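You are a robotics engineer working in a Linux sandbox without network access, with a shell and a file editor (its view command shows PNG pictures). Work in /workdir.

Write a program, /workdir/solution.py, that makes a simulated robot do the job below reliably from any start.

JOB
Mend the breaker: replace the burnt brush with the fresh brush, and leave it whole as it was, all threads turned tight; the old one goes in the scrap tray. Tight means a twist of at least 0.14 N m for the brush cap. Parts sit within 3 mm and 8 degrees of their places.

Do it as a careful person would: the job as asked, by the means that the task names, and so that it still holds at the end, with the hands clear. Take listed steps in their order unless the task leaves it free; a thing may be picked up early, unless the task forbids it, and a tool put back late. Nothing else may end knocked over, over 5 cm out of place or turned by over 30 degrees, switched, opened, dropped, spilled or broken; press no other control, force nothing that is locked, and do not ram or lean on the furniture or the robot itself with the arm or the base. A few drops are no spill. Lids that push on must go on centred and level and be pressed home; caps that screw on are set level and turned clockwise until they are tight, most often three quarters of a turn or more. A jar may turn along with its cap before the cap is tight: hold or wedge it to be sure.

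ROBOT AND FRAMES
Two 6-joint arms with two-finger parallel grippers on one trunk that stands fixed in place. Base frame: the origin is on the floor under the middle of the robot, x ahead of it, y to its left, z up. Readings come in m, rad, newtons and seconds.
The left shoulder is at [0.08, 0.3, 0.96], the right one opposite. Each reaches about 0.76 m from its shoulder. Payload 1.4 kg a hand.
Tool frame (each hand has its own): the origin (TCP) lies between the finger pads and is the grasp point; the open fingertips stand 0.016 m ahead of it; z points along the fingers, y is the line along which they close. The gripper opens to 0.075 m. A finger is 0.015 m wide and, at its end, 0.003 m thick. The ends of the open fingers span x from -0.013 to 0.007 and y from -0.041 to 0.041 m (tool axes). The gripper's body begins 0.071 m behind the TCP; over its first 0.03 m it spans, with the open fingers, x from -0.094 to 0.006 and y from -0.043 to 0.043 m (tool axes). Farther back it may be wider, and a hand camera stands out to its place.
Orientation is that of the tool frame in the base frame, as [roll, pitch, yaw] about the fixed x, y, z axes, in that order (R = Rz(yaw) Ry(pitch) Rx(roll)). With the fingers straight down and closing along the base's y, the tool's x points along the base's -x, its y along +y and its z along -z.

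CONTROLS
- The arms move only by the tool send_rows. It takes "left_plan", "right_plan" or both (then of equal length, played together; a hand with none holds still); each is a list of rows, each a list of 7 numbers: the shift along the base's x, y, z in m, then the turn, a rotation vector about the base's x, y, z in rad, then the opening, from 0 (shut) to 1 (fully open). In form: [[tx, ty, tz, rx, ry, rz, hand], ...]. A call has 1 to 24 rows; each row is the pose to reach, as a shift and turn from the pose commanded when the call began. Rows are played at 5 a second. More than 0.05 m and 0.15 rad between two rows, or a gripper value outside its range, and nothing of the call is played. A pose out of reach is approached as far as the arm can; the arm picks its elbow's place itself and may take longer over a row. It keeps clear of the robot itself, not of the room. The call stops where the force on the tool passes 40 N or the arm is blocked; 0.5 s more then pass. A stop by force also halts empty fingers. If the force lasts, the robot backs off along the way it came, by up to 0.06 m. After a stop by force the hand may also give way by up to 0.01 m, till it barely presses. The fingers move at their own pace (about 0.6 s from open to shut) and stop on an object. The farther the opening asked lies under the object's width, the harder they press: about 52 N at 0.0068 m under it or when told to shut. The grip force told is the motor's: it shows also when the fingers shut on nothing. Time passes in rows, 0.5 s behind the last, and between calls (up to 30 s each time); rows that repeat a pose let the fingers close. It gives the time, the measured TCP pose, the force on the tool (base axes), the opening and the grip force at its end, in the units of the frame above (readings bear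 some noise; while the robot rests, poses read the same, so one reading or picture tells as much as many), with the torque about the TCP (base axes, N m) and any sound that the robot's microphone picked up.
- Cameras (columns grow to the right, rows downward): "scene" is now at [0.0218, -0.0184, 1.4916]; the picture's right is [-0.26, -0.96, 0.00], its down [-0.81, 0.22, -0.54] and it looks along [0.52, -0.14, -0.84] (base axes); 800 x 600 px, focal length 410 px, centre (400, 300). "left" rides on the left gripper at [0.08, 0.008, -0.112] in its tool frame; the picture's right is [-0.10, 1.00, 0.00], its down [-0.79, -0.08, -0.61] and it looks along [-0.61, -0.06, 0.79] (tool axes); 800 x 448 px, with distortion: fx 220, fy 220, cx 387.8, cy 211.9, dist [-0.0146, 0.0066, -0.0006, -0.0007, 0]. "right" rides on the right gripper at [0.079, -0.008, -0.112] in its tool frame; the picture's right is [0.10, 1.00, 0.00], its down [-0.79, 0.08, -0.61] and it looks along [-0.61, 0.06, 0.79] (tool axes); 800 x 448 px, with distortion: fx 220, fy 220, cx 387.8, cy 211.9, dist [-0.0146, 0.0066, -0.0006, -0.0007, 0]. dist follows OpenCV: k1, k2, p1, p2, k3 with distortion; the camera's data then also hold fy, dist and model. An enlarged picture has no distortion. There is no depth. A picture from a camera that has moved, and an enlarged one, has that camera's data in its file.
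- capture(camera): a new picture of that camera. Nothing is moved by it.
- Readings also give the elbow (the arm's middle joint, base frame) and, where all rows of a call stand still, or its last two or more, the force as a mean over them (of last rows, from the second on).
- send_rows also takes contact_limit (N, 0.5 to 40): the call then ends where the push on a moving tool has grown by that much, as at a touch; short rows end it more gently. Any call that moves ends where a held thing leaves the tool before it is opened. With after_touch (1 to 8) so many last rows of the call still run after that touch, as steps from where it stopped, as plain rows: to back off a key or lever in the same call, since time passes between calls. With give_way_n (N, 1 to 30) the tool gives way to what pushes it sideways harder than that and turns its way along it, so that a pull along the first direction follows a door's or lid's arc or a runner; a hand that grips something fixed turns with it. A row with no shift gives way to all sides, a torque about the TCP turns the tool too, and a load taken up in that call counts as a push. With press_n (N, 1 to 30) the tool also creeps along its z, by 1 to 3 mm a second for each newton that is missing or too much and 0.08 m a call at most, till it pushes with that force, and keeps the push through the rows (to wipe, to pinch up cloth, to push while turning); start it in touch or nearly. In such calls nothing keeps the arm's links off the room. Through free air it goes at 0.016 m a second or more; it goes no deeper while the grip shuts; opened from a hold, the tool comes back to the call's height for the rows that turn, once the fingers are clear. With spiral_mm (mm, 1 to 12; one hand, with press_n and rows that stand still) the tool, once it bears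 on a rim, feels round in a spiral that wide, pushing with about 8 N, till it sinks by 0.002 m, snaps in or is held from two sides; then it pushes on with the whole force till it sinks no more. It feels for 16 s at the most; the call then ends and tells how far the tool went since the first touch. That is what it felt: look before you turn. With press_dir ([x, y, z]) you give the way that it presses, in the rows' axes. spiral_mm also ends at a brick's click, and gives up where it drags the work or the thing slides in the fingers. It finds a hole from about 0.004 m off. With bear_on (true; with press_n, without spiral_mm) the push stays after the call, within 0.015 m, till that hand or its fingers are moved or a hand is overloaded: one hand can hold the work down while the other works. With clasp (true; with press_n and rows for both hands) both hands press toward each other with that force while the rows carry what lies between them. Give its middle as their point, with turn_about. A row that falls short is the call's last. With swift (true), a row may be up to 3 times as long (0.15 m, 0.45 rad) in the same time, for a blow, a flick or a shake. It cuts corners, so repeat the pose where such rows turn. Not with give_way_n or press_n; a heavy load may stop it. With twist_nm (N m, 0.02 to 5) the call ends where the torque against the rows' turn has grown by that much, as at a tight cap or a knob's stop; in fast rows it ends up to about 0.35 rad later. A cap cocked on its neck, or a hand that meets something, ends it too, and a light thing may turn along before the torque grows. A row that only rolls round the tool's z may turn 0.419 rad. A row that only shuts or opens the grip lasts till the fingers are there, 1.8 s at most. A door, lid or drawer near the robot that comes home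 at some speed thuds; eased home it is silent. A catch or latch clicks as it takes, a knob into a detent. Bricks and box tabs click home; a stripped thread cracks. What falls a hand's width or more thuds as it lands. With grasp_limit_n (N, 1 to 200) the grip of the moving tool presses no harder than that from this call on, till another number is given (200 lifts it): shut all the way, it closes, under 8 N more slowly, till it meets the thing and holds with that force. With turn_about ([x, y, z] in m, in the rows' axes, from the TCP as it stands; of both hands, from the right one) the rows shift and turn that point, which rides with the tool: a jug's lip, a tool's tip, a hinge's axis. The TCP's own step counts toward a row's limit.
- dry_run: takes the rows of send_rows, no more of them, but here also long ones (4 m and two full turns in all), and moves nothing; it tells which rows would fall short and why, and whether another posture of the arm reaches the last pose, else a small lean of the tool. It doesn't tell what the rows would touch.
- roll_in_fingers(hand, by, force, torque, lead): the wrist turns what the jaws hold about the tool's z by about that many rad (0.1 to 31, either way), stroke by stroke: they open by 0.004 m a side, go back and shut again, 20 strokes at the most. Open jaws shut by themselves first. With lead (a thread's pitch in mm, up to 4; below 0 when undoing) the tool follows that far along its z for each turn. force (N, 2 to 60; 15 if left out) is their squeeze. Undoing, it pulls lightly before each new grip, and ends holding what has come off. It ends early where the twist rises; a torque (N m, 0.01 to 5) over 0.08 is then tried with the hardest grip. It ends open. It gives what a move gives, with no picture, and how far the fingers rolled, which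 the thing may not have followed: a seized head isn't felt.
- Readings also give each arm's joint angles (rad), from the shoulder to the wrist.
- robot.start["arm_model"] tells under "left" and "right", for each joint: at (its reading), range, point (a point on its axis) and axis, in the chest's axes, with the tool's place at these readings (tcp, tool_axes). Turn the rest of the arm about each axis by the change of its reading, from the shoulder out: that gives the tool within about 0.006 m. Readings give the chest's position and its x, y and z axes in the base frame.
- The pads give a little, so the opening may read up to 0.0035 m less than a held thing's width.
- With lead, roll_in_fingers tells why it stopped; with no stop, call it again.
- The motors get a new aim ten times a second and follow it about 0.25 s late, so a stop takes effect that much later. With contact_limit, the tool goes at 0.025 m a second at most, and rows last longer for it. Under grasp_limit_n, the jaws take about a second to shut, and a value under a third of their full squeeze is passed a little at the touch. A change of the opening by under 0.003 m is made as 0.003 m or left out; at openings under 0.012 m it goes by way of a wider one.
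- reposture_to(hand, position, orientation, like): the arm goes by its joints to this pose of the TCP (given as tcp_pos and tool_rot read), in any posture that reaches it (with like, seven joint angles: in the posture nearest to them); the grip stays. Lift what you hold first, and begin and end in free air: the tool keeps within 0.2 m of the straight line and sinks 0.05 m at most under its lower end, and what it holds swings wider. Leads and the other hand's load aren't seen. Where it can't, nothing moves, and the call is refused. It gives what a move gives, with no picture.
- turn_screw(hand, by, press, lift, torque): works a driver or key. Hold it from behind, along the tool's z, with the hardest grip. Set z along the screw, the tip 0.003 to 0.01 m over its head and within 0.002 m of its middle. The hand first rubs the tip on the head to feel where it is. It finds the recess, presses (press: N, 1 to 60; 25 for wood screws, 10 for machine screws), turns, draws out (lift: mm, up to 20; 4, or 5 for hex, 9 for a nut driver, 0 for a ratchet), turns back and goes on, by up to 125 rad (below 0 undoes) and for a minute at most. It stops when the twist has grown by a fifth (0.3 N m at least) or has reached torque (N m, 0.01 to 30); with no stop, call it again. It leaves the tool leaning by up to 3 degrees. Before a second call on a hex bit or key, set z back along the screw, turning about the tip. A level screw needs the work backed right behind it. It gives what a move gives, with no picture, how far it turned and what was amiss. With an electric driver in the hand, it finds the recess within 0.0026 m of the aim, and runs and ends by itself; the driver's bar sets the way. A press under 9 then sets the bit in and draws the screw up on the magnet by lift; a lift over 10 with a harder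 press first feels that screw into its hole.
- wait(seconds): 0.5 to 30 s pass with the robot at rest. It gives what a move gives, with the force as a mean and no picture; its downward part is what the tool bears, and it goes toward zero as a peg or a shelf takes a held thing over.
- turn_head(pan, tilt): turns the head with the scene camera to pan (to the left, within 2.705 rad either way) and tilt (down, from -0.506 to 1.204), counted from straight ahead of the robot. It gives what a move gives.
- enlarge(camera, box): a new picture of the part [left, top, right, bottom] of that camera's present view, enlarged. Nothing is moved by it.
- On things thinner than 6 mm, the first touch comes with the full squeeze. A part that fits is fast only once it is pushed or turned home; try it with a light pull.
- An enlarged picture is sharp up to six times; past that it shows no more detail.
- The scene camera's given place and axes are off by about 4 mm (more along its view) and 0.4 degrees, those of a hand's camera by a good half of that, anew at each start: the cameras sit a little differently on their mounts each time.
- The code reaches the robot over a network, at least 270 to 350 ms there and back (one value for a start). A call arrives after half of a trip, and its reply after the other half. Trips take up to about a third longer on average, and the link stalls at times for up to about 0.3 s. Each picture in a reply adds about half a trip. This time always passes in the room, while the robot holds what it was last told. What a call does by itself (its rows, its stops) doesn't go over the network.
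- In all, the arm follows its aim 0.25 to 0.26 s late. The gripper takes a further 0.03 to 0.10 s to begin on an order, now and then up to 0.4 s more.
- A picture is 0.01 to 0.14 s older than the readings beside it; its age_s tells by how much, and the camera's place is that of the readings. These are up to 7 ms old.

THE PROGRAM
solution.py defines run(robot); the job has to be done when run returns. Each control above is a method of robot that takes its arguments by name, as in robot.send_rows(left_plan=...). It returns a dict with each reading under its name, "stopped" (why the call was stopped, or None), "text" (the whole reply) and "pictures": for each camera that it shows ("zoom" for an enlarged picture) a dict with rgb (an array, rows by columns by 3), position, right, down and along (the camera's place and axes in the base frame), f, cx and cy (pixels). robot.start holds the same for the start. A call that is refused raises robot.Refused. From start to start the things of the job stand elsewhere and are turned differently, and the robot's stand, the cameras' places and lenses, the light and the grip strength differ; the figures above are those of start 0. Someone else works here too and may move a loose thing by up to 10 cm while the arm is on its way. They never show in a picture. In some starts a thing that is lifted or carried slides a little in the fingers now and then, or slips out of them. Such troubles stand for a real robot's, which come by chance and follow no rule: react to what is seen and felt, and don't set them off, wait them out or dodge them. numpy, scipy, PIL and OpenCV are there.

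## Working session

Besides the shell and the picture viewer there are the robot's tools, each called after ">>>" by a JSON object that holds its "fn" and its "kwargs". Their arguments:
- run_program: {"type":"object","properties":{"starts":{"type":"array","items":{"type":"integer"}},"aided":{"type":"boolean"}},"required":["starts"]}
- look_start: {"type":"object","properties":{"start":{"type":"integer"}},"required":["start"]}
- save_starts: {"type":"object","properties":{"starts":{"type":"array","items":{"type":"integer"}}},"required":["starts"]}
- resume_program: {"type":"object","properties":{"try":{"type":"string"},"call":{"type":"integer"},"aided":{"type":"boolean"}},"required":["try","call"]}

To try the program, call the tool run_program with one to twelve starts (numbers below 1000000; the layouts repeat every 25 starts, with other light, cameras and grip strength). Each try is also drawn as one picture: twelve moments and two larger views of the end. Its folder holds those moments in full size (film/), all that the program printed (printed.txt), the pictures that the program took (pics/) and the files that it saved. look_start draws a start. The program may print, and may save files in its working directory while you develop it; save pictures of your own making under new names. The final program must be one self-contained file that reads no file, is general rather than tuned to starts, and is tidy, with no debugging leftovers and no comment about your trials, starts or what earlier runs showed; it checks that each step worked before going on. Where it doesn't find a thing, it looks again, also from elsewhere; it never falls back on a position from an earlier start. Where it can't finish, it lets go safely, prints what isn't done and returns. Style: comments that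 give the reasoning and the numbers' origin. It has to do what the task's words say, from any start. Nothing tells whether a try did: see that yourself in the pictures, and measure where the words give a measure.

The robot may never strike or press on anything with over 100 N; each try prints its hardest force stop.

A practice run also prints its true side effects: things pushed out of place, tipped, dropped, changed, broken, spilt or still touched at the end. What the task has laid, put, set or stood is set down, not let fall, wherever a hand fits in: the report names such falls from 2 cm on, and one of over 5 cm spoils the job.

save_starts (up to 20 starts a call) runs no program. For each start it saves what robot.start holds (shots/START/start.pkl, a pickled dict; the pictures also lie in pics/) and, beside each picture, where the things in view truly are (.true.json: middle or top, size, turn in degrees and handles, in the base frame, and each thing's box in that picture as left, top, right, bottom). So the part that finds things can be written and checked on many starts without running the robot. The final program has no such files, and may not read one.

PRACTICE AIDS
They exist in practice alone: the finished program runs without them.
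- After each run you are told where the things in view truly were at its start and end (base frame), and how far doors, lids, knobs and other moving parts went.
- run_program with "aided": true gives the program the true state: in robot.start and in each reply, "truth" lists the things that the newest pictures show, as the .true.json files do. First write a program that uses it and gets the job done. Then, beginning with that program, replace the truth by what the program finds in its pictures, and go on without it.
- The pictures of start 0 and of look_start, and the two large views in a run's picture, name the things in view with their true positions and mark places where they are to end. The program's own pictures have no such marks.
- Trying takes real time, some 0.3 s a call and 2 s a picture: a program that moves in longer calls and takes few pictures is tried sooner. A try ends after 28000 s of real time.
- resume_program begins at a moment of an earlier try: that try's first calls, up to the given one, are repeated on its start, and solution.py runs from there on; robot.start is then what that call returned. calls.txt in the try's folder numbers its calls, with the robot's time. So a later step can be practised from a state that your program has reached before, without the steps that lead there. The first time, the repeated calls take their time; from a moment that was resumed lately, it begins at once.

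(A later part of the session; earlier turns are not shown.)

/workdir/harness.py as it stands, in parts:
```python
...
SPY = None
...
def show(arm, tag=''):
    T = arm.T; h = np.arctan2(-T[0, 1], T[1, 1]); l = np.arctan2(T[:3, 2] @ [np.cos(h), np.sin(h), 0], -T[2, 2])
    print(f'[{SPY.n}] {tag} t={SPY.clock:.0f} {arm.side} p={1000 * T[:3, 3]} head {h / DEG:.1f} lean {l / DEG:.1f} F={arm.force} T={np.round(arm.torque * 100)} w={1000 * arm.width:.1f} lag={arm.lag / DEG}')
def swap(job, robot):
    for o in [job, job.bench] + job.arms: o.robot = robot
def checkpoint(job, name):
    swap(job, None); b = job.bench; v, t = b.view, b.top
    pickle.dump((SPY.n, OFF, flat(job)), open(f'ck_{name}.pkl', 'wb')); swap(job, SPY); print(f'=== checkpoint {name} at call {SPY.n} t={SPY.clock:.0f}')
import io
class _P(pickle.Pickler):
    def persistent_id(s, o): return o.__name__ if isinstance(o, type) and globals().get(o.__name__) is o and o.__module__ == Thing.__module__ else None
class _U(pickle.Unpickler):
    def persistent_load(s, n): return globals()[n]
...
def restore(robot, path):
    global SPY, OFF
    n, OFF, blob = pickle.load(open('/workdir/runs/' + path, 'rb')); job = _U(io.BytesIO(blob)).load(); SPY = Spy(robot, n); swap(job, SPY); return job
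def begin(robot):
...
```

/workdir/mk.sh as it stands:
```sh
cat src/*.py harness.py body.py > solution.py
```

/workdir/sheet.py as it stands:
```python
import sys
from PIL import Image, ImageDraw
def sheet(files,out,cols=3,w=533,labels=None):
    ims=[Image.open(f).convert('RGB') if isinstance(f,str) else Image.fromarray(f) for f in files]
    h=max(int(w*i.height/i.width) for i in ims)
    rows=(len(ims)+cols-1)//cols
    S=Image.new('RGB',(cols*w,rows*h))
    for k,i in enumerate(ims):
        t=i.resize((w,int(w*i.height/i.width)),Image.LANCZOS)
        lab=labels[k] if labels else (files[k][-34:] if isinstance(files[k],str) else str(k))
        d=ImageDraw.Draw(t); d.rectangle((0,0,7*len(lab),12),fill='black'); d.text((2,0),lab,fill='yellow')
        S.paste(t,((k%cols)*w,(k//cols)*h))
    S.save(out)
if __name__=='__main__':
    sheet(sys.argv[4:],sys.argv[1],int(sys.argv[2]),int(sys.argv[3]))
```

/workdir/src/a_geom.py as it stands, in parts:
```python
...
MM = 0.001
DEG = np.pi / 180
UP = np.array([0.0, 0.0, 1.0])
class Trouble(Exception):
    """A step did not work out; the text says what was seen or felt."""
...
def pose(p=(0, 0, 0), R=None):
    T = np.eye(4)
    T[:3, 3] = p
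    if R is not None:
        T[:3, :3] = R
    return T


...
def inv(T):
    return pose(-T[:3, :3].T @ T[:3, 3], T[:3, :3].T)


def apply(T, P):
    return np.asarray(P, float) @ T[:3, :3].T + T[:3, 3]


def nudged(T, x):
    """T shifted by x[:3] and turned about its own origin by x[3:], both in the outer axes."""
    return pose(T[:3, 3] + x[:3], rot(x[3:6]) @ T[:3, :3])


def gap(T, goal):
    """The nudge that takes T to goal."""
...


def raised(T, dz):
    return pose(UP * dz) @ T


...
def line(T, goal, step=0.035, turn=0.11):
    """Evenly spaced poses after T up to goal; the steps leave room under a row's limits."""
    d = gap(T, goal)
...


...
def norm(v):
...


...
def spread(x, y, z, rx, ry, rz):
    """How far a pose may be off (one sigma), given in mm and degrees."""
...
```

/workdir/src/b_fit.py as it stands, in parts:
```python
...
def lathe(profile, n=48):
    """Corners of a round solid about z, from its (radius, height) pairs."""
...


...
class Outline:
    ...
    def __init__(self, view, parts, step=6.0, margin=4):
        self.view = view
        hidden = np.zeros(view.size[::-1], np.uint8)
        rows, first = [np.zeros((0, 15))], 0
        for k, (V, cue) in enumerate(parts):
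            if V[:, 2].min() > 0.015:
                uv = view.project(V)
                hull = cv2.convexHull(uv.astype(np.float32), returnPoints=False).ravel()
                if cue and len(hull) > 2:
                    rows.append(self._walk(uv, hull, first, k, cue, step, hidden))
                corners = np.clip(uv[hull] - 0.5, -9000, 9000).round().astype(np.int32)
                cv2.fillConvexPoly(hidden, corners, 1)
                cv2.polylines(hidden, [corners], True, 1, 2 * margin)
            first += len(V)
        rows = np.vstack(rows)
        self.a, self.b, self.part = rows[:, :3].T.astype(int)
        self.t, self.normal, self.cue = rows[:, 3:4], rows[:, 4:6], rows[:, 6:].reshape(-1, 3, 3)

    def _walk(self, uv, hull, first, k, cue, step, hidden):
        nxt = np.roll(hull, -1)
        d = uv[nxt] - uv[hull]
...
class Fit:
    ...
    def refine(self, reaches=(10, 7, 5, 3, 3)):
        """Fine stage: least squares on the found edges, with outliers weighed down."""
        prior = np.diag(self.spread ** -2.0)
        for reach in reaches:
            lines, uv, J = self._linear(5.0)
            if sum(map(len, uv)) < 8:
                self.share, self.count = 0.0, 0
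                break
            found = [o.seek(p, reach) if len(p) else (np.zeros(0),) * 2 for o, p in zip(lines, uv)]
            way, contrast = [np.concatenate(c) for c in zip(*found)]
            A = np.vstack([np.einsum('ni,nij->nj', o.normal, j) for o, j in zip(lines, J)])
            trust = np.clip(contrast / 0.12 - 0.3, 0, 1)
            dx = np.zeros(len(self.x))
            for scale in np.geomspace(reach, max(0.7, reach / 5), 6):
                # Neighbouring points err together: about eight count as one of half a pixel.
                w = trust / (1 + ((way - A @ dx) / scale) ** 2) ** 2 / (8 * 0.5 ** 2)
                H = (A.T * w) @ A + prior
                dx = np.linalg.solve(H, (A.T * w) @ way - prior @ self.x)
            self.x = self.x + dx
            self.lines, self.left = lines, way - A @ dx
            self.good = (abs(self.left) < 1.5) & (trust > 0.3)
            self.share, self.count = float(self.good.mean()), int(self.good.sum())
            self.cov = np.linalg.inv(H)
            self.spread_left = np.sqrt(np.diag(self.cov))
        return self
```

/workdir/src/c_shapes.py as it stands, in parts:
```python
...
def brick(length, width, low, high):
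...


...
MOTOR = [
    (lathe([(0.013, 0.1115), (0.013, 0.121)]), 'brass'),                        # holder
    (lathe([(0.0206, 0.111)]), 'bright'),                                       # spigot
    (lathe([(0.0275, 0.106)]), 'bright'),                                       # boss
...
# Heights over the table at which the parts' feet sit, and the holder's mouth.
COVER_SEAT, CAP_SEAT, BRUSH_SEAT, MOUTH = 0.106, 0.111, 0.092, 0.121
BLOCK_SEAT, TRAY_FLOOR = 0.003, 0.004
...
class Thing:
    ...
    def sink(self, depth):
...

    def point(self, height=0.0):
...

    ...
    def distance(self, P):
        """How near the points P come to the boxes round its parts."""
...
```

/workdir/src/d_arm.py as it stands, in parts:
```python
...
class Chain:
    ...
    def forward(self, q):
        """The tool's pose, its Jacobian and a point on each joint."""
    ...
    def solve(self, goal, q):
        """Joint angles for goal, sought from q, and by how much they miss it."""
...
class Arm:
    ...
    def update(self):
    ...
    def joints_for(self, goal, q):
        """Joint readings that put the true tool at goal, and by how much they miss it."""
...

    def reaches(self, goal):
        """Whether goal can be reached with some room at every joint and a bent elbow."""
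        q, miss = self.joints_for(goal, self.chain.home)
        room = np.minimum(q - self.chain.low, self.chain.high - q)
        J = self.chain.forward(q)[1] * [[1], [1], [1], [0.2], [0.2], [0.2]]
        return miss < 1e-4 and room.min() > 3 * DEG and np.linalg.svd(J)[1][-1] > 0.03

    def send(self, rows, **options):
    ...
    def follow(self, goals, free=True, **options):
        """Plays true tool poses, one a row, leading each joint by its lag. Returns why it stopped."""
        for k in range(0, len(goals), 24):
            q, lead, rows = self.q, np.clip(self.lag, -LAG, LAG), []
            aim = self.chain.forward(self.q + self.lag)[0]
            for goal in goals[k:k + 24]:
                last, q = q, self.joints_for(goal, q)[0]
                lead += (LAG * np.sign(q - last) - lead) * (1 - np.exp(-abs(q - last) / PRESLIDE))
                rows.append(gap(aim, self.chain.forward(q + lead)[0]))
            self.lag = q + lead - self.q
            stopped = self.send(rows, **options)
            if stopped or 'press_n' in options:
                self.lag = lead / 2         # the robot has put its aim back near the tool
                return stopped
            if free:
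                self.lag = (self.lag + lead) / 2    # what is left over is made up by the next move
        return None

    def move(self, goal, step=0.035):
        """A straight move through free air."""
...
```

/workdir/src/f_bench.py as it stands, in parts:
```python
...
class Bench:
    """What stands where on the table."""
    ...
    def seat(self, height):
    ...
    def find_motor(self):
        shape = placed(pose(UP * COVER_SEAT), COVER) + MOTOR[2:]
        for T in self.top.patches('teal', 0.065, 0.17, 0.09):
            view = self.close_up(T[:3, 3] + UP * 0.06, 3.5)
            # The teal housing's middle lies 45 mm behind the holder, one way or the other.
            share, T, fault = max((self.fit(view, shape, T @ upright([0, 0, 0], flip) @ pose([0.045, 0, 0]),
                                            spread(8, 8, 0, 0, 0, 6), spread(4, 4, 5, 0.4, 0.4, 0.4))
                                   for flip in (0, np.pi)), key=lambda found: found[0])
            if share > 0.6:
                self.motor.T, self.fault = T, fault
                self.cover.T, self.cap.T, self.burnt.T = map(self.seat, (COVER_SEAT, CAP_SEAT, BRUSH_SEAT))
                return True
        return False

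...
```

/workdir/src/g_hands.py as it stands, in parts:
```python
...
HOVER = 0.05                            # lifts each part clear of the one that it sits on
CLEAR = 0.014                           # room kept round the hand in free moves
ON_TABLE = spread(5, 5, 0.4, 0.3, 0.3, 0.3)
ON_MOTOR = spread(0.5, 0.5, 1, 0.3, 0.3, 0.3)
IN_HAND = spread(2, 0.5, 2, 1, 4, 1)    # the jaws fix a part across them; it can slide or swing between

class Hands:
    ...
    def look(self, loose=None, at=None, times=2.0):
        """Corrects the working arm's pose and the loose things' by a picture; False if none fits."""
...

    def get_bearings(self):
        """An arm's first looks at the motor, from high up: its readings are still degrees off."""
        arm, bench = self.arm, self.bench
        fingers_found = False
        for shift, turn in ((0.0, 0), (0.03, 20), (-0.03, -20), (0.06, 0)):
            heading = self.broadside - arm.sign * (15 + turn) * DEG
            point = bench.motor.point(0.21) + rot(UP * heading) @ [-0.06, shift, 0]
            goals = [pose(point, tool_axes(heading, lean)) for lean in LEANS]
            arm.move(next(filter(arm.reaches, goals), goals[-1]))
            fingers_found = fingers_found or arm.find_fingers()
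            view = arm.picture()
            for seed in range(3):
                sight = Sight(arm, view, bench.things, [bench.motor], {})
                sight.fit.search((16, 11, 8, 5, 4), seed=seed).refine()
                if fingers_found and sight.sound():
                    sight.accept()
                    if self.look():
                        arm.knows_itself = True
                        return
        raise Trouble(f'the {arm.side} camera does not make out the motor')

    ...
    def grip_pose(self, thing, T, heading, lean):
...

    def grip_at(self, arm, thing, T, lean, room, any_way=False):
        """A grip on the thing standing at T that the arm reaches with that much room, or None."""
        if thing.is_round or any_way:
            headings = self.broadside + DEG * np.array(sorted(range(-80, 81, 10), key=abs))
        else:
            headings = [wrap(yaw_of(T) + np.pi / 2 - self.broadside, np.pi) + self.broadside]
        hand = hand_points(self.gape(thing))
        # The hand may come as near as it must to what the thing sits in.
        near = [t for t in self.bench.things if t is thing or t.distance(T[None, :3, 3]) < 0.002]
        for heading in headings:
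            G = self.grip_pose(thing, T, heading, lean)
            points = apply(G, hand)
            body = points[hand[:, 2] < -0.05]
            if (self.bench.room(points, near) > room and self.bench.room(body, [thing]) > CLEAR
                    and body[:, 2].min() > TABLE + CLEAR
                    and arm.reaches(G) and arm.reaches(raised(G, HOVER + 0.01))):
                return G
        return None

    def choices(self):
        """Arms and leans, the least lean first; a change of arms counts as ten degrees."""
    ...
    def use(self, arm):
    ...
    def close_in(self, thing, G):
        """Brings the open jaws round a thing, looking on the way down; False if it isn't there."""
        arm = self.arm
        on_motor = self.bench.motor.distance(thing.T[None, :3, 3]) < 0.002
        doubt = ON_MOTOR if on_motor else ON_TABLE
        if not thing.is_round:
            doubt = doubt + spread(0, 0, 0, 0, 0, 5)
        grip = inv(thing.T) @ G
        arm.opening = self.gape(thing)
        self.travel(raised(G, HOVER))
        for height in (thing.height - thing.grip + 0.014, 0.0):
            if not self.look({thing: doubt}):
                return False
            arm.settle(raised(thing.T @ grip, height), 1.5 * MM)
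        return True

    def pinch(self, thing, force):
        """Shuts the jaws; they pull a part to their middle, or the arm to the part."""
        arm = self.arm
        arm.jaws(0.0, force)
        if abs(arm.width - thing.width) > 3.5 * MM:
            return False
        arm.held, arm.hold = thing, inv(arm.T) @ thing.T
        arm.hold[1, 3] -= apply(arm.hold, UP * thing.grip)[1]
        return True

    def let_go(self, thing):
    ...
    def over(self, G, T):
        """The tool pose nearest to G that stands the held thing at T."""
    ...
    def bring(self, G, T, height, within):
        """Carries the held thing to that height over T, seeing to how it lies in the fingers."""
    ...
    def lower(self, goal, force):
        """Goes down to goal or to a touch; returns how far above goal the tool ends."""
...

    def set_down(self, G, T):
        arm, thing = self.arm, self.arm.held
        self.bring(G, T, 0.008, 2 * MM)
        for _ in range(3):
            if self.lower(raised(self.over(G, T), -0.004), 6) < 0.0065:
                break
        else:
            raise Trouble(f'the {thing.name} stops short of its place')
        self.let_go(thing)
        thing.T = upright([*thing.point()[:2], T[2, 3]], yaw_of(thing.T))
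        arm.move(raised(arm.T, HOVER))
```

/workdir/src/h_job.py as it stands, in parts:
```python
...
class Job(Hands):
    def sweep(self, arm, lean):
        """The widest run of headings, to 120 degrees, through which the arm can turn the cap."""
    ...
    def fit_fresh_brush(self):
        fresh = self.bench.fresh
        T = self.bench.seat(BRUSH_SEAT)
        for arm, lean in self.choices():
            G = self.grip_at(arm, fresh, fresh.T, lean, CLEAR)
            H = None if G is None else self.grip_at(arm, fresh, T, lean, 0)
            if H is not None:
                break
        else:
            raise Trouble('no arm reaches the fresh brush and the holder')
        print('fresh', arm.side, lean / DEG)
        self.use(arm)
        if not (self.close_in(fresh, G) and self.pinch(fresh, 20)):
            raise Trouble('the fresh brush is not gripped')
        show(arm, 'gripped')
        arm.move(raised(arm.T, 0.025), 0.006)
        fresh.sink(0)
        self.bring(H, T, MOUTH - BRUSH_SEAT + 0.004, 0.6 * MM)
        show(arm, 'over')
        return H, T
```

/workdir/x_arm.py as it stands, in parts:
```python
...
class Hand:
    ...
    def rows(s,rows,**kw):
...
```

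```bash
cd /workdir && python3 - <<'EOF'
import re
def sub(f,a,b):
    s=open(f).read(); assert a in s,(f,a); open(f,'w').write(s.replace(a,b))
sub('src/d_arm.py','''    def reaches(self, goal):
        """Whether goal can be reached with some room at every joint and a bent elbow."""
        q, miss = self.joints_for(goal, self.chain.home)
        room = np.minimum(q - self.chain.low, self.chain.high - q)
        J = self.chain.forward(q)[1] * [[1], [1], [1], [0.2], [0.2], [0.2]]
        return miss < 1e-4 and room.min() > 3 * DEG and np.linalg.svd(J)[1][-1] > 0.03
''','''    def reaches(self, goal, ease=0.6):
        """Whether goal is within reach.

        Ease 1 leaves 15 degrees at each joint and the elbow bent by 55: straighter, it moves
        half a degree and more for each millimetre, and fine work gets hard.
        """
        q, miss = self.joints_for(goal, self.chain.home)
        room = np.minimum(q - self.chain.low, self.chain.high - q).min()
        J = self.chain.forward(q)[1] * [[1], [1], [1], [0.2], [0.2], [0.2]]
        return miss < 1e-4 and min(room / (15 * DEG), np.linalg.svd(J)[1][-1] / 0.045) > ease
''')
sub('src/d_arm.py','''            if stopped or 'press_n' in options:
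                self.lag = lead / 2         # the robot has put its aim back near the tool
                return stopped
''','''            if stopped:
                # The robot takes its aim back along the rows, to where the tool has got.
                way = np.linspace(np.r_[[np.zeros(6)], rows][:-1], rows, 10).reshape(-1, 6)
                along = (way - gap(aim, self.read)) @ (rows[-1] * [1, 1, 1, 0.003, 0.003, 0.003])
                aim = nudged(aim, way[abs(along).argmin()])
                self.lag = (self.chain.solve(aim, self.q)[0] - self.q) * ('measured' not in stopped)
                return stopped
''')
sub('src/c_shapes.py','''    (lathe([(0.013, 0.1115), (0.013, 0.121)]), 'brass'),                        # holder
''','''    (brick(0.018, 0.011, 0.122, 0.122), 'dark'),                                # slot
    (lathe([(0.013, 0.1115), (0.013, 0.121), (0.012, 0.122)]), 'brass'),        # holder
''')
sub('src/c_shapes.py','0.092, 0.121','0.092, 0.122')
sub('src/f_bench.py','MOTOR[2:]','MOTOR[3:]')
sub('src/g_hands.py','''    def grip_at(self, arm, thing, T, lean, room, any_way=False):''','''    def grip_at(self, arm, thing, T, lean, room=CLEAR, ease=0.6, any_way=False):''')
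sub('src/g_hands.py','''arm.reaches(G) and arm.reaches(raised(G, HOVER + 0.01))''','''arm.reaches(raised(G, 0.04), ease)
                    and arm.reaches(G) and arm.reaches(raised(G, HOVER + 0.01))''')
sub('src/h_job.py','self.grip_at(arm, fresh, T, lean, 0)','self.grip_at(arm, fresh, T, lean, ease=1)')
sub('src/g_hands.py','''        on_motor = self.bench.motor.distance(thing.T[None, :3, 3]) < 0.002
        doubt = ON_MOTOR if on_motor else ON_TABLE
        if not thing.is_round:
            doubt = doubt + spread(0, 0, 0, 0, 0, 5)
        grip = inv(thing.T) @ G
''','''        grip = inv(thing.T) @ G
''')
sub('src/g_hands.py','''            if not self.look({thing: doubt}):
''','''            if not self.see(thing):
''')
sub('src/g_hands.py','''    def get_bearings(self):''','''    def see(self, thing):
        """Looks for a standing thing where it is believed to be."""
        on_motor = self.bench.motor.distance(thing.T[None, :3, 3]) < 0.002
        doubt = (ON_MOTOR if on_motor else ON_TABLE) + spread(0, 0, 0, 0, 0, 5) * (not thing.is_round)
        return self.look({thing: doubt})

    def get_bearings(self):''')
sub('src/g_hands.py','''        arm.held, arm.hold = thing, inv(arm.T) @ thing.T
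        arm.hold[1, 3] -= apply(arm.hold, UP * thing.grip)[1]
''','''        self.see(thing)
        arm.held, arm.hold = thing, inv(arm.T) @ thing.T
''')
sub('src/g_hands.py','IN_HAND = spread(2, 0.5, 2, 1, 4, 1) ','IN_HAND = spread(0.4, 0.3, 0.4, 0.5, 3, 0.7) ')
sub('src/h_job.py','''        self.bring(H, T, MOUTH - BRUSH_SEAT + 0.004, 0.6 * MM)
''','''        self.bring(H, T, MOUTH - BRUSH_SEAT + 0.014, 3 * MM)
''')
sub('src/h_job.py','self.pinch(fresh, 20)','self.pinch(fresh, 200)')
sub('harness.py','''swap(job, SPY); return job''','''swap(job, SPY)
    b = job.bench; new = Bench(None)
    for t, u in zip(b.things, new.things):
        depth = min(V[:, 2].min() for V, _ in t.shape); T = t.T; t.__dict__.update(u.__dict__); t.T = T; t.sink(depth)
    return job''')
EOF
cat > body.py <<'EOF'
def run(robot):
    job=restore(robot,'014_start0/ck_burnt.pkl'); b=job.bench; f=b.fresh
    H,T=job.fit_fresh_brush(); job.H=H; arm=job.arm
    checkpoint(job,'over')
    def tip(): return 1000*apply(inv(b.motor.T),f.point())-[0,0,122]
    for off in ((0,0),(0,0),(1.5,0),(0,1.5),(-1.5,0),(0,-1.5),(3,0),(0,3),(-2,-2)):
        T2=T@pose([off[0]*MM,off[1]*MM,0]); out=[]
        for h in (10,7,4.5,2.5):
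            arm.move(raised(job.over(H,T2),0.03+h*MM)); out.append(tip())
        job.look({f:IN_HAND}); out.append(tip())
        job.lower(raised(job.over(H,T2),0.023),4)
        print('OFF',off,*out,'->',tip(),arm.force)
        arm.follow(line(arm.T,raised(job.over(H,T),0.044),0.005),free=False)
        job.look({f:IN_HAND})
EOF
sh mk.sh
```

```text
(no output)
```

>>> {"fn": "resume_program", "kwargs": {"try": "runs/014_start0", "call": 196, "aided": true}}

```text
start 0: the program ran to its end; ended at 415 s after 101 calls; force stops 0; side effects: br new is still touched; picture: runs/018_start0/film.png
truly, at the start (base frame, m): fresh brush middle [0.435, -0.08, 0.765], turned -81.0 degrees; brush cover middle [0.393, 0.055, 0.866], turned -81.0 degrees; scrap top [0.288, -0.063, 0.744], turned -75.0 degrees; red tray middle [0.276, 0.376, 0.758], turned -81.0 degrees; scrap tray middle [0.288, -0.063, 0.754], turned -75.0 degrees; brush leaflet middle [0.622, 0.11, 0.873], turned -85.0 degrees
truly, at the end (base frame, m): fresh brush middle [0.391, 0.053, 0.894], turned -81.0 degrees; brush cap middle [0.509, 0.476, 0.755], turned -129.0 degrees; brush cover middle [0.525, 0.388, 0.76], turned -81.0 degrees; burnt brush middle [0.286, -0.059, 0.766], turned -41.0 degrees; scrap top [0.288, -0.063, 0.744], turned -75.0 degrees; scrap tray middle [0.288, -0.063, 0.754], turned -75.0 degrees; brush leaflet middle [0.614, 0.062, 0.873], turned -81.0 degrees; red tray middle [0.276, 0.376, 0.758], turned -81.0 degrees
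-0.  -0.5] tilt 1.9/0 yaw 99/-81.0
OFF (0, -1.5) [ 0.  -0.7  9. ] [ 0.5 -1.2  3.4] [ 0.5 -1.3  3.2] [ 0.6 -1.1  1.6] [ 0.7 -2.1  1.6] -> [ 0.2 -0.5 -5.6] [3.8 2.5 1.2]
   [273] look right d=[-0.4 -0.  -0.1][ 0. -0.  0.] [('motor', 474, 0.89), ('fresh brush', 69, 0.97)] fresh brush moved [ 1.   0.2 -0.2][ 0.3 -1.9  0. ] vs truth [ 1.1  0.1 -0.6] tilt 2.2/2 yaw 99/-81.0
   [278] look right d=[-0.2  0.1 -0.2][-0.  0.  0.] [('motor', 459, 0.88), ('fresh brush', 70, 0.99)] fresh brush moved [-0.3  0.2 -0.3][0.1 0.1 0.1] vs truth [ 0.4  0.2 -0.4] tilt 0.4/0 yaw 99/-81.0
   [279] NOTE ["stopped in row 3 (right hand): the force on the tool changed by as much as was asked; the commanded pose now lies on the row's line, as far along as the tool got"]
OFF (3, 0) [ 2.2  0.7 14.5] [2.5 2.  6.5] [ 5.2 -1.4  5.8] [2.3 2.6 2.2] [2.  2.2 1.7] -> [ 3.1  1.5 -0.4] [-1.9 -1.8 -0.5]
   [281] look right d=[-0.1  0.   0.1][0. 0. 0.] [('motor', 484, 0.88), ('fresh brush', 69, 0.99)] fresh brush moved [-0.1  0.1  0. ][-0. -0. -0.] vs truth [ 1.1  0.4 -0.5] tilt 0.5/0 yaw 99/-81.0
   [286] look right d=[ 0.1 -0.   0.2][ 0. -0. -0.] [('motor', 458, 0.85), ('fresh brush', 70, 0.97)] fresh brush moved [0.  0.  0.2][ 0.   0.1 -0. ] vs truth [ 1.1 -0.3 -0.2] tilt 0.2/0 yaw 99/-81.0
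   [287] NOTE ["stopped in row 3 (right hand): the force on the tool changed by as much as was asked; the commanded pose now lies on the row's line, as far along as the tool got"]
OFF (0, 3) [-0.6  2.4 15. ] [-2.2  3.3  9. ] [-0.7  3.1  6. ] [0.7 2.  0.9] [0.7 2.  1. ] -> [ 0.9  1.6 -4.2] [-0.5 -1.7 -0.4]
   [289] look right d=[-0.1  0.1 -0.4][-0. -0.  0.] [('motor', 463, 0.88), ('fresh brush', 70, 0.97)] fresh brush moved [-0.1 -0.  -0.4][-0.  0.  0.] vs truth [ 1.   0.3 -0.7] tilt 0.3/0 yaw 99/-81.0
   [294] look right d=[-0.2  0.   0.1][ 0. -0. -0.] [('motor', 457, 0.87), ('fresh brush', 69, 0.96)] fresh brush moved [-0.2 -0.   0.1][-0.1  0.   0.1] vs truth [ 0.6 -0.  -0.2] tilt 0.2/0 yaw 99/-81.0
   [295] NOTE ["stopped in row 4 (right hand): the force on the tool changed by as much as was asked; the commanded pose now lies on the row's line, as far along as the tool got"]
OFF (-2, -2) [-3.1 -2.4 10.7] [-1.2 -2.7  5.5] [-2.2 -1.9  4.8] [-3.6 -2.7  2.9] [-3.6 -2.9  2.9] -> [-3.1 -1.9 -0.7] [-3.  -2.1 -0.2]
   [297] look right d=[-0.2  0.1  0. ][ 0.  0. -0.] [('motor', 460, 0.88), ('fresh brush', 70, 0.97)] fresh brush moved [-0.1  0.2 -0. ][ 0.1 -0.  -0. ] vs truth [ 0.5 -0.5 -0.7] tilt 0.3/0 yaw 99/-81.0
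```

```bash
cd /workdir && cut -c1-250 runs/018_start0/printed.txt | sed 's/stopped in row.*//' | head -30
```

```text
fresh right 20.0
   [204] look right d=[-12.6  11.6   3.2][ 2.4 -3.3 -1.3] [('motor', 155, 0.88)]
   [205] look right d=[-1.1  0.2 -0. ][-0.  -0.3 -0.1] [('motor', 363, 0.93)]
   [208] look right d=[-2.4 -1.1  0.5][-0.1 -0.2  0.1] [('motor', 405, 0.84), ('fresh brush', 50, 0.96)] fresh brush moved [ 0.9 -0.2  0. ][-0.   0.   0.5] vs truth [ 0.2 -0.1 -0.1] tilt 0.1/0 yaw 100/-81.0
   [211] look right d=[-0.1 -0.7  1.5][-0. -0.  0.] [('motor', 341, 0.62), ('fresh brush', 59, 0.92)] fresh brush moved [ 1.  -0.4  0.1][-0.1  0.  -1.3] vs truth [ 1.2 -0.4 -0. ] tilt 0.1/0 yaw 98/-81.0
   [216] look right d=[-0.1 -0.2 -0.1][-0.1 -0.  -0. ] [('motor', 260, 0.79), ('fresh brush', 38, 0.68)] fresh brush moved [ 0.5 -0.4  0. ][-0.   0.   0.4] vs truth [ 1.7 -0.8  0. ] tilt 0.1/1 yaw 99/-82.0
[216] gripped t=330 right p=[424.2 -81.6 791.4] head 8.3 lean 19.9 F=[-0.2  0.   2.2] T=[-2.  0.  1.] w=16.0 lag=[ 0.1  0.3  0.5 -0.4 -0.  -0. ]
   [221] look right d=[-1.  -0.3 -1.2][0. 0. 0.] [('motor', 472, 0.89), ('fresh brush', 71, 0.65)] fresh brush moved [-3.4 -0.5 -1.5][-0.4  3.1 -0.1] vs truth [-0.1 -0.5  1.6] tilt 3.4/0 yaw 99/-82.0
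   [223] look right d=[-0.2  0.  -0.4][ 0. -0. -0.] [('motor', 459, 0.88), ('fresh brush', 69, 0.65)] fresh brush moved [ 0.9  0.2 -1.4][ 0.3 -2.6  0. ] vs truth [-0.  -0.6  0.4] tilt 2.4/4 yaw 99/-81.0
[225] over t=341 right p=[382.8  53.2 926.5] head 8.5 lean 20.3 F=[-3.4 -2.6 -0.9] T=[-2. -1.  4.] w=16.0 lag=[-0.1  0.5 -0.3 -0.3 -0.3 -0.1]
=== checkpoint over at call 225 t=341
   [230] look right d=[ 0.  -0.2  0.3][ 0.1 -0.  -0. ] [('motor', 441, 0.87), ('fresh brush', 70, 0.9)] fresh brush moved [-0.6 -0.4 -0.3][-0.2  0.3  0. ] vs truth [-0.1 -0.7  0.5] tilt 0.4/1 yaw 99/-81.0
OFF (0, 0) [2.  0.8 7. ] [1.1 0.6 7.6] [-0.7  0.8  8.2] [-0.6 -0.6  0.8] [-0.4 -1.1  0.6] -> [-0.1 -0.8 -9.9] [2.1 3.8 0.3]
   [233] look right d=[-0.4 -0.3 -0.7][-0.   0.1  0. ] [('motor', 457, 0.86), ('fresh brush', 69, 0.99)] fresh brush moved [ 0.9  0.  -0.9][ 0.3 -1.8 -0.1] vs truth [-0.  -0.1  0.5] tilt 1.6/1 yaw 99/-82.0
   [238] look right d=[-0.3  0.2 -0.2][-0. -0.  0.] [('motor', 444, 0.87), ('fresh brush', 69, 0.99)] fresh brush moved [-0.   0.2 -0.3][-0.  -0.3  0. ] vs truth [ 0.2 -0.4 -0.5] tilt 0.1/1 yaw 99/-82.0
   [239] NOTE ["
OFF (0, 0) [ 1.2  0.6 11.1] [ 0.2 -0.5  5. ] [0.4 1.7 5.3] [0.4 0.7 0.4] [ 0.4  0.2 -0.3] -> [ 0.7  0.4 -4.9] [ 0.5 -0.9 -0.3]
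   [241] look right d=[-0.1 -0.7 -0.2][ 0.  -0.  -0.1] [('motor', 485, 0.9), ('fresh brush', 69, 0.97)] fresh brush moved [-0.  -0.6 -0.2][ 0.1  0.  -0.1] vs truth [ 0.8  0.4 -0.6] tilt 0.2/0 yaw 99/-82.0
   [246] look right d=[-0.2  0.4 -0. ][0. 0. 0.] [('motor', 446, 0.87), ('fresh brush', 70, 0.99)] fresh brush moved [-0.2  0.5 -0.1][ 0.1  0.1 -0.1] vs truth [0.2 0.1 0.1] tilt 0.2/1 yaw 99/-81.0
OFF (1.5, 0) [-0.9  0.9 17.6] [ 1.7 -2.3  6.1] [ 0.9 -1.1  2.2] [ 2.1 -0.9 -0.6] [ 1.8 -1.2 -0.7] -> [ 0.5  0.7 -2.7] [1.6 3.2 1.3]
   [249] look right d=[-0.3 -0.3 -0.1][0.1 0.  0. ] [('motor', 485, 0.9), ('fresh brush', 69, 1.0)] fresh brush moved [-0.3 -0.3 -0.2][0. 0. 0.] vs truth [ 0.9  0.1 -0.4] tilt 0.2/0 yaw 99/-81.0
   [254] look right d=[ 0.1 -0.   0.2][-0.1 -0.   0. ] [('motor', 461, 0.88), ('fresh brush', 69, 0.99)] fresh brush moved [ 0.  -0.1  0.1][-0.2  0.1  0.1] vs truth [ 0.9 -0.  -0.4] tilt 0.2/1 yaw 99/-81.0
OFF (0, 1.5) [2.3 0.5 9.2] [-0.5  2.8  5.7] [-0.3  2.9  4.2] [0.2 1.9 2.5] [0.4 1.8 1.7] -> [-0.4  0.9 -5.6] [2.7 2.9 0.4]
   [257] look right d=[ 0.1 -0.1 -0.3][ 0. -0.  0.] [('motor', 468, 0.89), ('fresh brush', 69, 0.97)] fresh brush moved [ 0.1 -0.1 -0.4][0. 0. 0.] vs truth [ 0.6 -0.3  0.2] tilt 0.2/0 yaw 99/-82.0
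   [262] look right d=[-0.1  0.1  0.1][ 0.  0. -0.] [('motor', 468, 0.88), ('fresh brush', 69, 1.0)] fresh brush moved [-0.1  0.1  0.1][-0.   0.  -0.1] vs truth [ 0.9 -0.1 -0.4] tilt 0.3/0 yaw 99/-81.0
   [263] NOTE ["
OFF (-1.5, 0) [-0.7  0.7 11.4] [-1.6 -0.7  3.8] [-1.7 -1.5  4.4] [-2.7  0.8  4.6] [-2.9  0.5  4.7] -> [-2.8  0.7 -0.2] [-0.1 -0.7  0. ]
   [265] look right d=[-0.1 -0.2 -0.2][ 0. -0. -0.] [('motor', 462, 0.86), ('fresh brush', 69, 1.0)] fresh brush moved [-0.1 -0.2 -0.2][ 0.   0.1 -0. ] vs truth [ 0.6 -0.2 -0.3] tilt 0.0/0 yaw 99/-81.0
   [270] look right d=[ 0.6 -0.2  0.1][ 0. -0. -0.] [('motor', 440, 0.85), ('fresh brush', 70, 0.96)] fresh brush moved [-0.7 -0.4  0.1][-0.2  1.9 -0. ] vs truth [-0.2 -0.  -0.5] tilt 1.9/0 yaw 99/-81.0
OFF (0, -1.5) [ 0.  -0.7  9. ] [ 0.5 -1.2  3.4] [ 0.5 -1.3  3.2] [ 0.6 -1.1  1.6] [ 0.7 -2.1  1.6] -> [ 0.2 -0.5 -5.6] [3.8 2.5 1.2]
```

```bash
cd /workdir && python3 sheet.py v/a.png 2 800 runs/018_start0/fit_0208_ok.jpg runs/018_start0/fit_0211_ok.jpg runs/018_start0/fit_0216_ok.jpg runs/018_start0/fit_0221_ok.jpg
```

```text
(no output)
```

View /workdir/v/a.png

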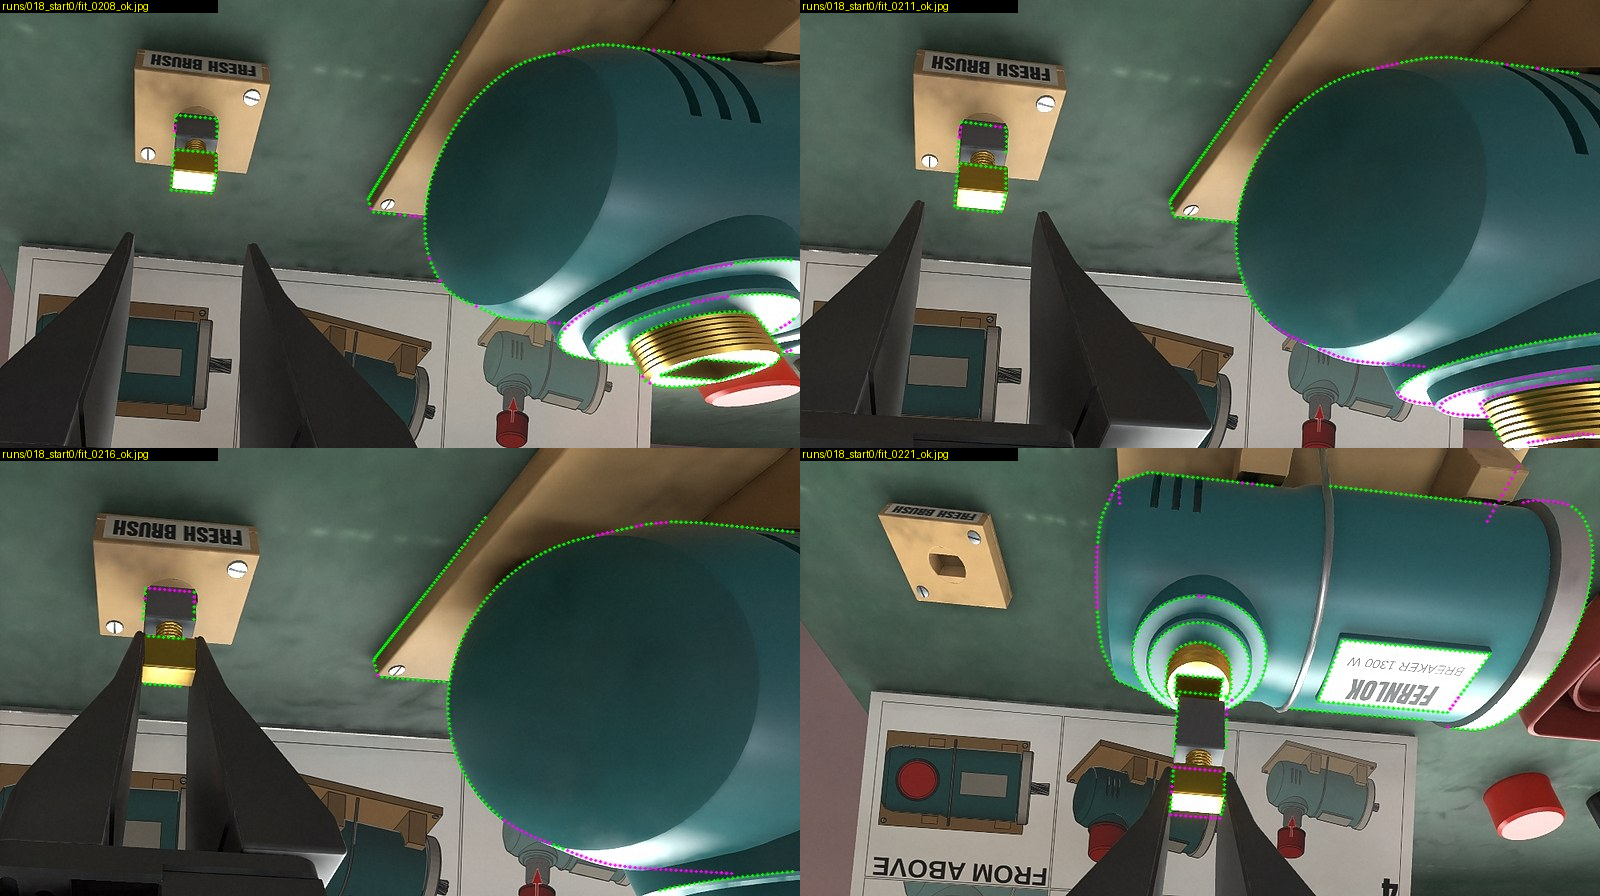

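```bash
cd /workdir && cat > ed.py <<'EOF'
def sub(f,a,b):
    s=open(f).read(); assert s.count(a)==1,(f,s.count(a),a); open(f,'w').write(s.replace(a,b))
def cut(f,a,b,new):
    s=open(f).read(); i=s.index(a); j=s.index(b,i) if b else len(s); open(f,'w').write(s[:i]+new+s[j:])
EOF
python3 - <<'EOF'
from ed import *
sub('src/b_fit.py','''        self.t, self.normal, self.cue = rows[:, 3:4], rows[:, 4:6], rows[:, 6:].reshape(-1, 3, 3)
''','''        self.t, self.normal, self.cue = rows[:, 3:4], rows[:, 4:6], rows[:, 6:].reshape(-1, 3, 3)
        # How far off a right edge may be found: half a pixel, and 0.2 mm for the shapes' faults.
        self.blur = np.hypot(0.5, view.f * 0.2 * MM / np.vstack([V for V, _ in parts])[self.a, 2])
''')
cut('src/b_fit.py','''            trust = np.clip(contrast''','''                H = (A.T * w)''','''            trust = np.clip(contrast / 0.12 - 0.3, 0, 1)
            blur = np.concatenate([o.blur for o in lines])
            dx = np.zeros(len(self.x))
            for scale in np.geomspace(reach, reach / 5, 6):
                # Neighbouring points err together: about eight count as one.
                w = trust / (1 + ((way - A @ dx) / np.maximum(scale, 1.2 * blur)) ** 2) ** 2 / (8 * blur ** 2)
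''')
sub('src/b_fit.py','abs(self.left) < 1.5','abs(self.left) < 2.4 * blur')
sub('src/g_hands.py','IN_HAND = spread(0.4, 0.3, 0.4, 0.5, 3, 0.7) ','IN_HAND = spread(1.2, 0.5, 1.2, 0.7, 4, 1) ')
sub('src/g_hands.py','''        return self.look({thing: doubt})
''','''        block = self.bench.block
        return self.look({thing: doubt, **({block: doubt} if block.distance(thing.T[None, :3, 3]) == 0 else {})})
''')
sub('src/g_hands.py','''    def set_down(self, G, T):''','''    def fit_on(self, G, T, clear, within):
        """Lowers the held thing from the height clear into its seat T, till it is within so much of it."""
        arm, thing = self.arm, self.arm.held
        self.bring(G, T, clear + 0.004, 3 * MM)
        for attempt in range(6):
            for _ in range(6):
                arm.move(raised(self.over(G, T), clear))
                if norm((thing.point() - T[:3, 3])[:2]) < 1.2 * MM:
                    break
            height = np.inf
            while height - thing.point()[2] > 1.5 * MM:
                height = thing.point()[2]
                self.lower(raised(self.over(G, T), -0.002), 6)
                print('   lowered', 1000 * (thing.point() - T[:3, 3]), arm.force)
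                if thing.point()[2] - T[2, 3] < within:
                    return
            arm.follow(line(arm.T, raised(self.over(G, T), clear + 0.004), 0.005), free=False)
            if not self.look({thing: IN_HAND}):
                break
        raise Trouble(f'the {thing.name} does not go into its place')

    def set_down(self, G, T):''')
sub('src/h_job.py','''        self.bring(H, T, MOUTH - BRUSH_SEAT + 0.014, 3 * MM)
        show(arm, 'over')
        return H, T
''','''        self.fit_on(H, T, MOUTH - BRUSH_SEAT + 0.005, 0.003)
        self.let_go(fresh)
        fresh.T = T
        fresh.sink(MOUTH - BRUSH_SEAT)
        arm.move(raised(arm.T, 0.03))
        print(self.see(fresh))

    def start_cap(self):
        cap, T = self.bench.cap, self.bench.seat(CAP_SEAT)
        for arm, lean in self.choices():
            headings = self.sweep(arm, lean)
            G = self.grip_at(arm, cap, cap.T, lean)
            if len(headings) > 9 and G is not None:
                break
        else:
            raise Trouble('no arm reaches the cap and the holder')
        self.use(arm)
        print('sweep', arm.side, lean / DEG, np.array(headings) / DEG)
        if not (self.close_in(cap, G) and self.pinch(cap, 30)):
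            raise Trouble('the cap is not gripped')
        arm.move(raised(arm.T, 0.02), 0.01)
        self.fit_on(self.grip_pose(cap, T, np.median(headings), lean), T, 0.029, 0.008)
        return headings, lean
''')
EOF
cat > body.py <<'EOF'
def run(robot):
    job=restore(robot,'014_start0/ck_burnt.pkl'); b=job.bench; f=b.fresh
    job.fit_fresh_brush()
    checkpoint(job,'fresh')
    job.hl=job.start_cap(); show(job.arm); job.look({b.cap:IN_HAND})
    checkpoint(job,'capon')
EOF
sh mk.sh
```

```text
(no output)
```

>>> {"fn": "resume_program", "kwargs": {"try": "runs/014_start0", "call": 196, "aided": true}}

```text
start 0: the program ran to its end; ended at 379 s after 56 calls; force stops 0; side effects: br cap is still touched; picture: runs/019_start0/film.png
truly, at the start (base frame, m): fresh brush middle [0.435, -0.08, 0.765], turned -81.0 degrees; brush cover middle [0.393, 0.055, 0.866], turned -81.0 degrees; scrap top [0.288, -0.063, 0.744], turned -75.0 degrees; red tray middle [0.276, 0.376, 0.758], turned -81.0 degrees; scrap tray middle [0.288, -0.063, 0.754], turned -75.0 degrees; brush leaflet middle [0.622, 0.11, 0.873], turned -85.0 degrees
truly, at the end (base frame, m): fresh brush middle [0.393, 0.055, 0.854], turned -81.0 degrees; brush cap middle [0.393, 0.055, 0.871], turned -139.0 degrees; burnt brush middle [0.286, -0.059, 0.766], turned -41.0 degrees; scrap top [0.288, -0.063, 0.744], turned -75.0 degrees; scrap tray middle [0.288, -0.063, 0.754], turned -75.0 degrees; brush leaflet middle [0.614, 0.062, 0.873], turned -81.0 degrees; red tray middle [0.276, 0.376, 0.758], turned -81.0 degrees
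0 block moved [-0.1 -0.   0.1][-0. -0. -0.]
[215] gripped t=329 right p=[422.5 -82.1 789.9] head 8.4 lean 19.4 F=[-1.6 -0.6  1. ] T=[1. 0. 3.] w=16.1 lag=[ 0.1  0.2  0.6 -0.6  0.4  0.2]
   [220] look right d=[-1.4  0.2 -1.6][-0.   0.1  0.1] [('motor', 471, 0.9), ('fresh brush', 69, 0.99)] fresh brush moved [-0.8  0.3 -1.6][ 0.3 -0.3 -0.1] vs truth [ 1.1 -0.4 -0.1] tilt 0.3/1 yaw 99/-80.0
   [222] look right d=[-0.4 -0.1 -0.2][0. 0. 0.] [('motor', 476, 0.89), ('fresh brush', 69, 0.99)] fresh brush moved [-0.   0.  -0.3][ 0.2 -0.2  0.1] vs truth [ 1.3 -0.2 -0.2] tilt 0.3/1 yaw 100/-79.0
   lowered [0.8 0.3 1.1] [0.7 0.6 3.8]
   [228] look right d=[ 0.1 -0.5  0. ][ 0. -0. -0.] [('motor', 446, 0.87), ('fresh brush', 36, 0.89)] fresh brush moved [-0.  -0.  -0.2][-0.  -0.  -0.6] vs truth [-0.  -0.  -0.3] tilt 0.0/0 yaw -81/-81.0
True
=== checkpoint fresh at call 228 t=346
sweep left 10.0 [-60.8 -50.8 -40.8 -30.8 -20.8 -10.8  -0.8   9.2  19.2  29.2  39.2  49.2  59.2]
   [233] look left d=[ 0.1 -0.6 -1.2][-0.2  0.1 -0. ] [('motor', 0, 0.0), ('cap', 61, 1.0)] cap moved [-1.1 -0.6  0. ][ 0.1 -0.  -0. ] vs truth [1.4 5.2 0. ] tilt 0.1/0 yaw -11/-129.0
   [237] look left d=[ 0.2 -0.1  0.3][-0. -0. -0.] [('motor', 0, 0.0), ('cap', 65, 1.0)] cap moved [-0.9 -0.7 -0. ][ 0.1 -0.   0. ] vs truth [ 0.4  4.6 -0. ] tilt 0.2/0 yaw -11/-129.0
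   [241] look left d=[ 0.1 -0.   0.3][-0.  0.  0.] [('motor', 0, 0.0), ('cap', 32, 1.0)] cap moved [-0.5 -0.1 -0.1][ 0.  -0.1 -0. ] vs truth [-0.1  3.4 -0.1] tilt 0.2/0 yaw -11/-129.0
   [246] look left d=[-0.2 -0.2 -0.5][-0.1 -0.1 -0. ] [('motor', 428, 0.89), ('cap', 103, 0.91)] cap moved [ 0.2 -0.1 -0.8][ 0.1 -0.4 -0. ] vs truth [ 0.5 -0.7 -0.5] tilt 0.5/0 yaw -21/-139.0
   [248] look left d=[-0.1 -0.2  0.2][ 0. -0. -0.] [('motor', 417, 0.9), ('cap', 103, 0.88)] cap moved [ 0.  -0.2  0.1][ 0.1 -0.  -0. ] vs truth [ 0.9 -0.1 -0.5] tilt 0.5/0 yaw -21/-139.0
   [251] NOTE ["stopped in row 11 (left hand): the force on the tool changed by as much as was asked; the commanded pose now lies on the row's line, as far along as the tool got"]
   lowered [ 0.6 -0.8  4.4] [-2.   1.2 -0.6]
[251]  t=379 left p=[381.9  53.7 876.5] head -1.0 lean 9.4 F=[-2.   1.2 -0.6] T=[ -5. -10.   1.] w=32.9 lag=[-0.   0.2 -0.2  0.8 -0.2  0.2]
   [252] look left d=[-0.1  0.7  0. ][0.1 0.  0. ] [('motor', 366, 0.85), ('cap', 103, 0.89)] cap moved [-0.2  0.7  0. ][ 0.  -0.2  0.1] vs truth [ 0.5 -0.2 -0.3] tilt 0.3/0 yaw -21/-139.0
=== checkpoint capon at call 252 t=379
```

```bash
cd /workdir && cut -c1-330 runs/019_start0/printed.txt | sed 's/stopped in row.*//' | head -14
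```

```text
fresh right 20.0
   [204] look right d=[-12.4  11.6   2.9][ 2.4 -3.3 -1.3] [('motor', 156, 0.89)]
   [205] look right d=[-1.2  0.3 -0. ][-0.  -0.3 -0.1] [('motor', 365, 0.92)]
   [208] look right d=[-2.3 -1.   0.6][-0.1 -0.2  0.1] [('motor', 406, 0.88), ('fresh brush', 50, 0.96), ('block', 84, 1.0)] fresh brush moved [ 0.9 -0.2  0. ][-0.   0.   0.4] vs truth [ 0.2 -0.  -0.1] tilt 0.0/0 yaw 100/-81.0 block moved [ 1.3 -0.2 -0. ][-0.   0.   0.1]
   [211] look right d=[-0.1 -0.   0.4][-0.  0. -0.] [('motor', 335, 0.79), ('fresh brush', 58, 0.95), ('block', 90, 1.0)] fresh brush moved [ 0.1 -0.   0. ][-0.   0.  -0.9] vs truth [ 0.3 -0.1 -0.1] tilt 0.1/0 yaw 99/-81.0 block moved [-0. -0.  0.][ 0.  0. -0.]
   [215] look right d=[-0.4 -0.   0. ][-0.  0.  0.] [('motor', 260, 0.77), ('fresh brush', 38, 0.95), ('block', 87, 1.0)] fresh brush moved [ 0.1 -0.7  0. ][-0.   0.  -0.4] vs truth [ 0.3  0.2 -0. ] tilt 0.1/1 yaw 98/-81.0 block moved [-0.1 -0.   0.1][-0. -0. -0.]
[215] gripped t=329 right p=[422.5 -82.1 789.9] head 8.4 lean 19.4 F=[-1.6 -0.6  1. ] T=[1. 0. 3.] w=16.1 lag=[ 0.1  0.2  0.6 -0.6  0.4  0.2]
   [220] look right d=[-1.4  0.2 -1.6][-0.   0.1  0.1] [('motor', 471, 0.9), ('fresh brush', 69, 0.99)] fresh brush moved [-0.8  0.3 -1.6][ 0.3 -0.3 -0.1] vs truth [ 1.1 -0.4 -0.1] tilt 0.3/1 yaw 99/-80.0
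   [222] look right d=[-0.4 -0.1 -0.2][0. 0. 0.] [('motor', 476, 0.89), ('fresh brush', 69, 0.99)] fresh brush moved [-0.   0.  -0.3][ 0.2 -0.2  0.1] vs truth [ 1.3 -0.2 -0.2] tilt 0.3/1 yaw 100/-79.0
   lowered [0.8 0.3 1.1] [0.7 0.6 3.8]
   [228] look right d=[ 0.1 -0.5  0. ][ 0. -0. -0.] [('motor', 446, 0.87), ('fresh brush', 36, 0.89)] fresh brush moved [-0.  -0.  -0.2][-0.  -0.  -0.6] vs truth [-0.  -0.  -0.3] tilt 0.0/0 yaw -81/-81.0
True
=== checkpoint fresh at call 228 t=346
sweep left 10.0 [-60.8 -50.8 -40.8 -30.8 -20.8 -10.8  -0.8   9.2  19.2  29.2  39.2  49.2  59.2]
```

```bash
cd /workdir && cat > body.py <<'EOF'
def run(robot):
    job=restore(robot,'019_start0/ck_capon.pkl'); b=job.bench; cap=b.cap; arm=job.arm; headings,lean=job.hl
    seat=b.seat(CAP_SEAT); rise=0.005; now=np.median(headings)
    for stroke in range(14):
        hs=np.arange(now,headings[0]-1e-6,-5.3*DEG)
        poses=[job.grip_pose(cap,raised(seat,rise-0.003),h,lean) for h in hs]
        stopped=arm.follow(poses[1:],free=False,twist_nm=0.13)
        show(arm,f'stroke {stroke}')
        if stopped: break
        job.let_go(cap); rise=max(0,rise-0.0017*(hs[0]-hs[-1])/(2*np.pi)); cap.T=raised(seat,rise)
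        back=[job.grip_pose(cap,cap.T,h,lean) for h in np.linspace(hs[-1],headings[-1],18)]
        arm.follow(back); arm.move(back[-1]); job.pinch(cap,30); now=headings[-1]
    job.rise=rise
    checkpoint(job,'tight')
EOF
sh mk.sh
```

```text
(no output)
```

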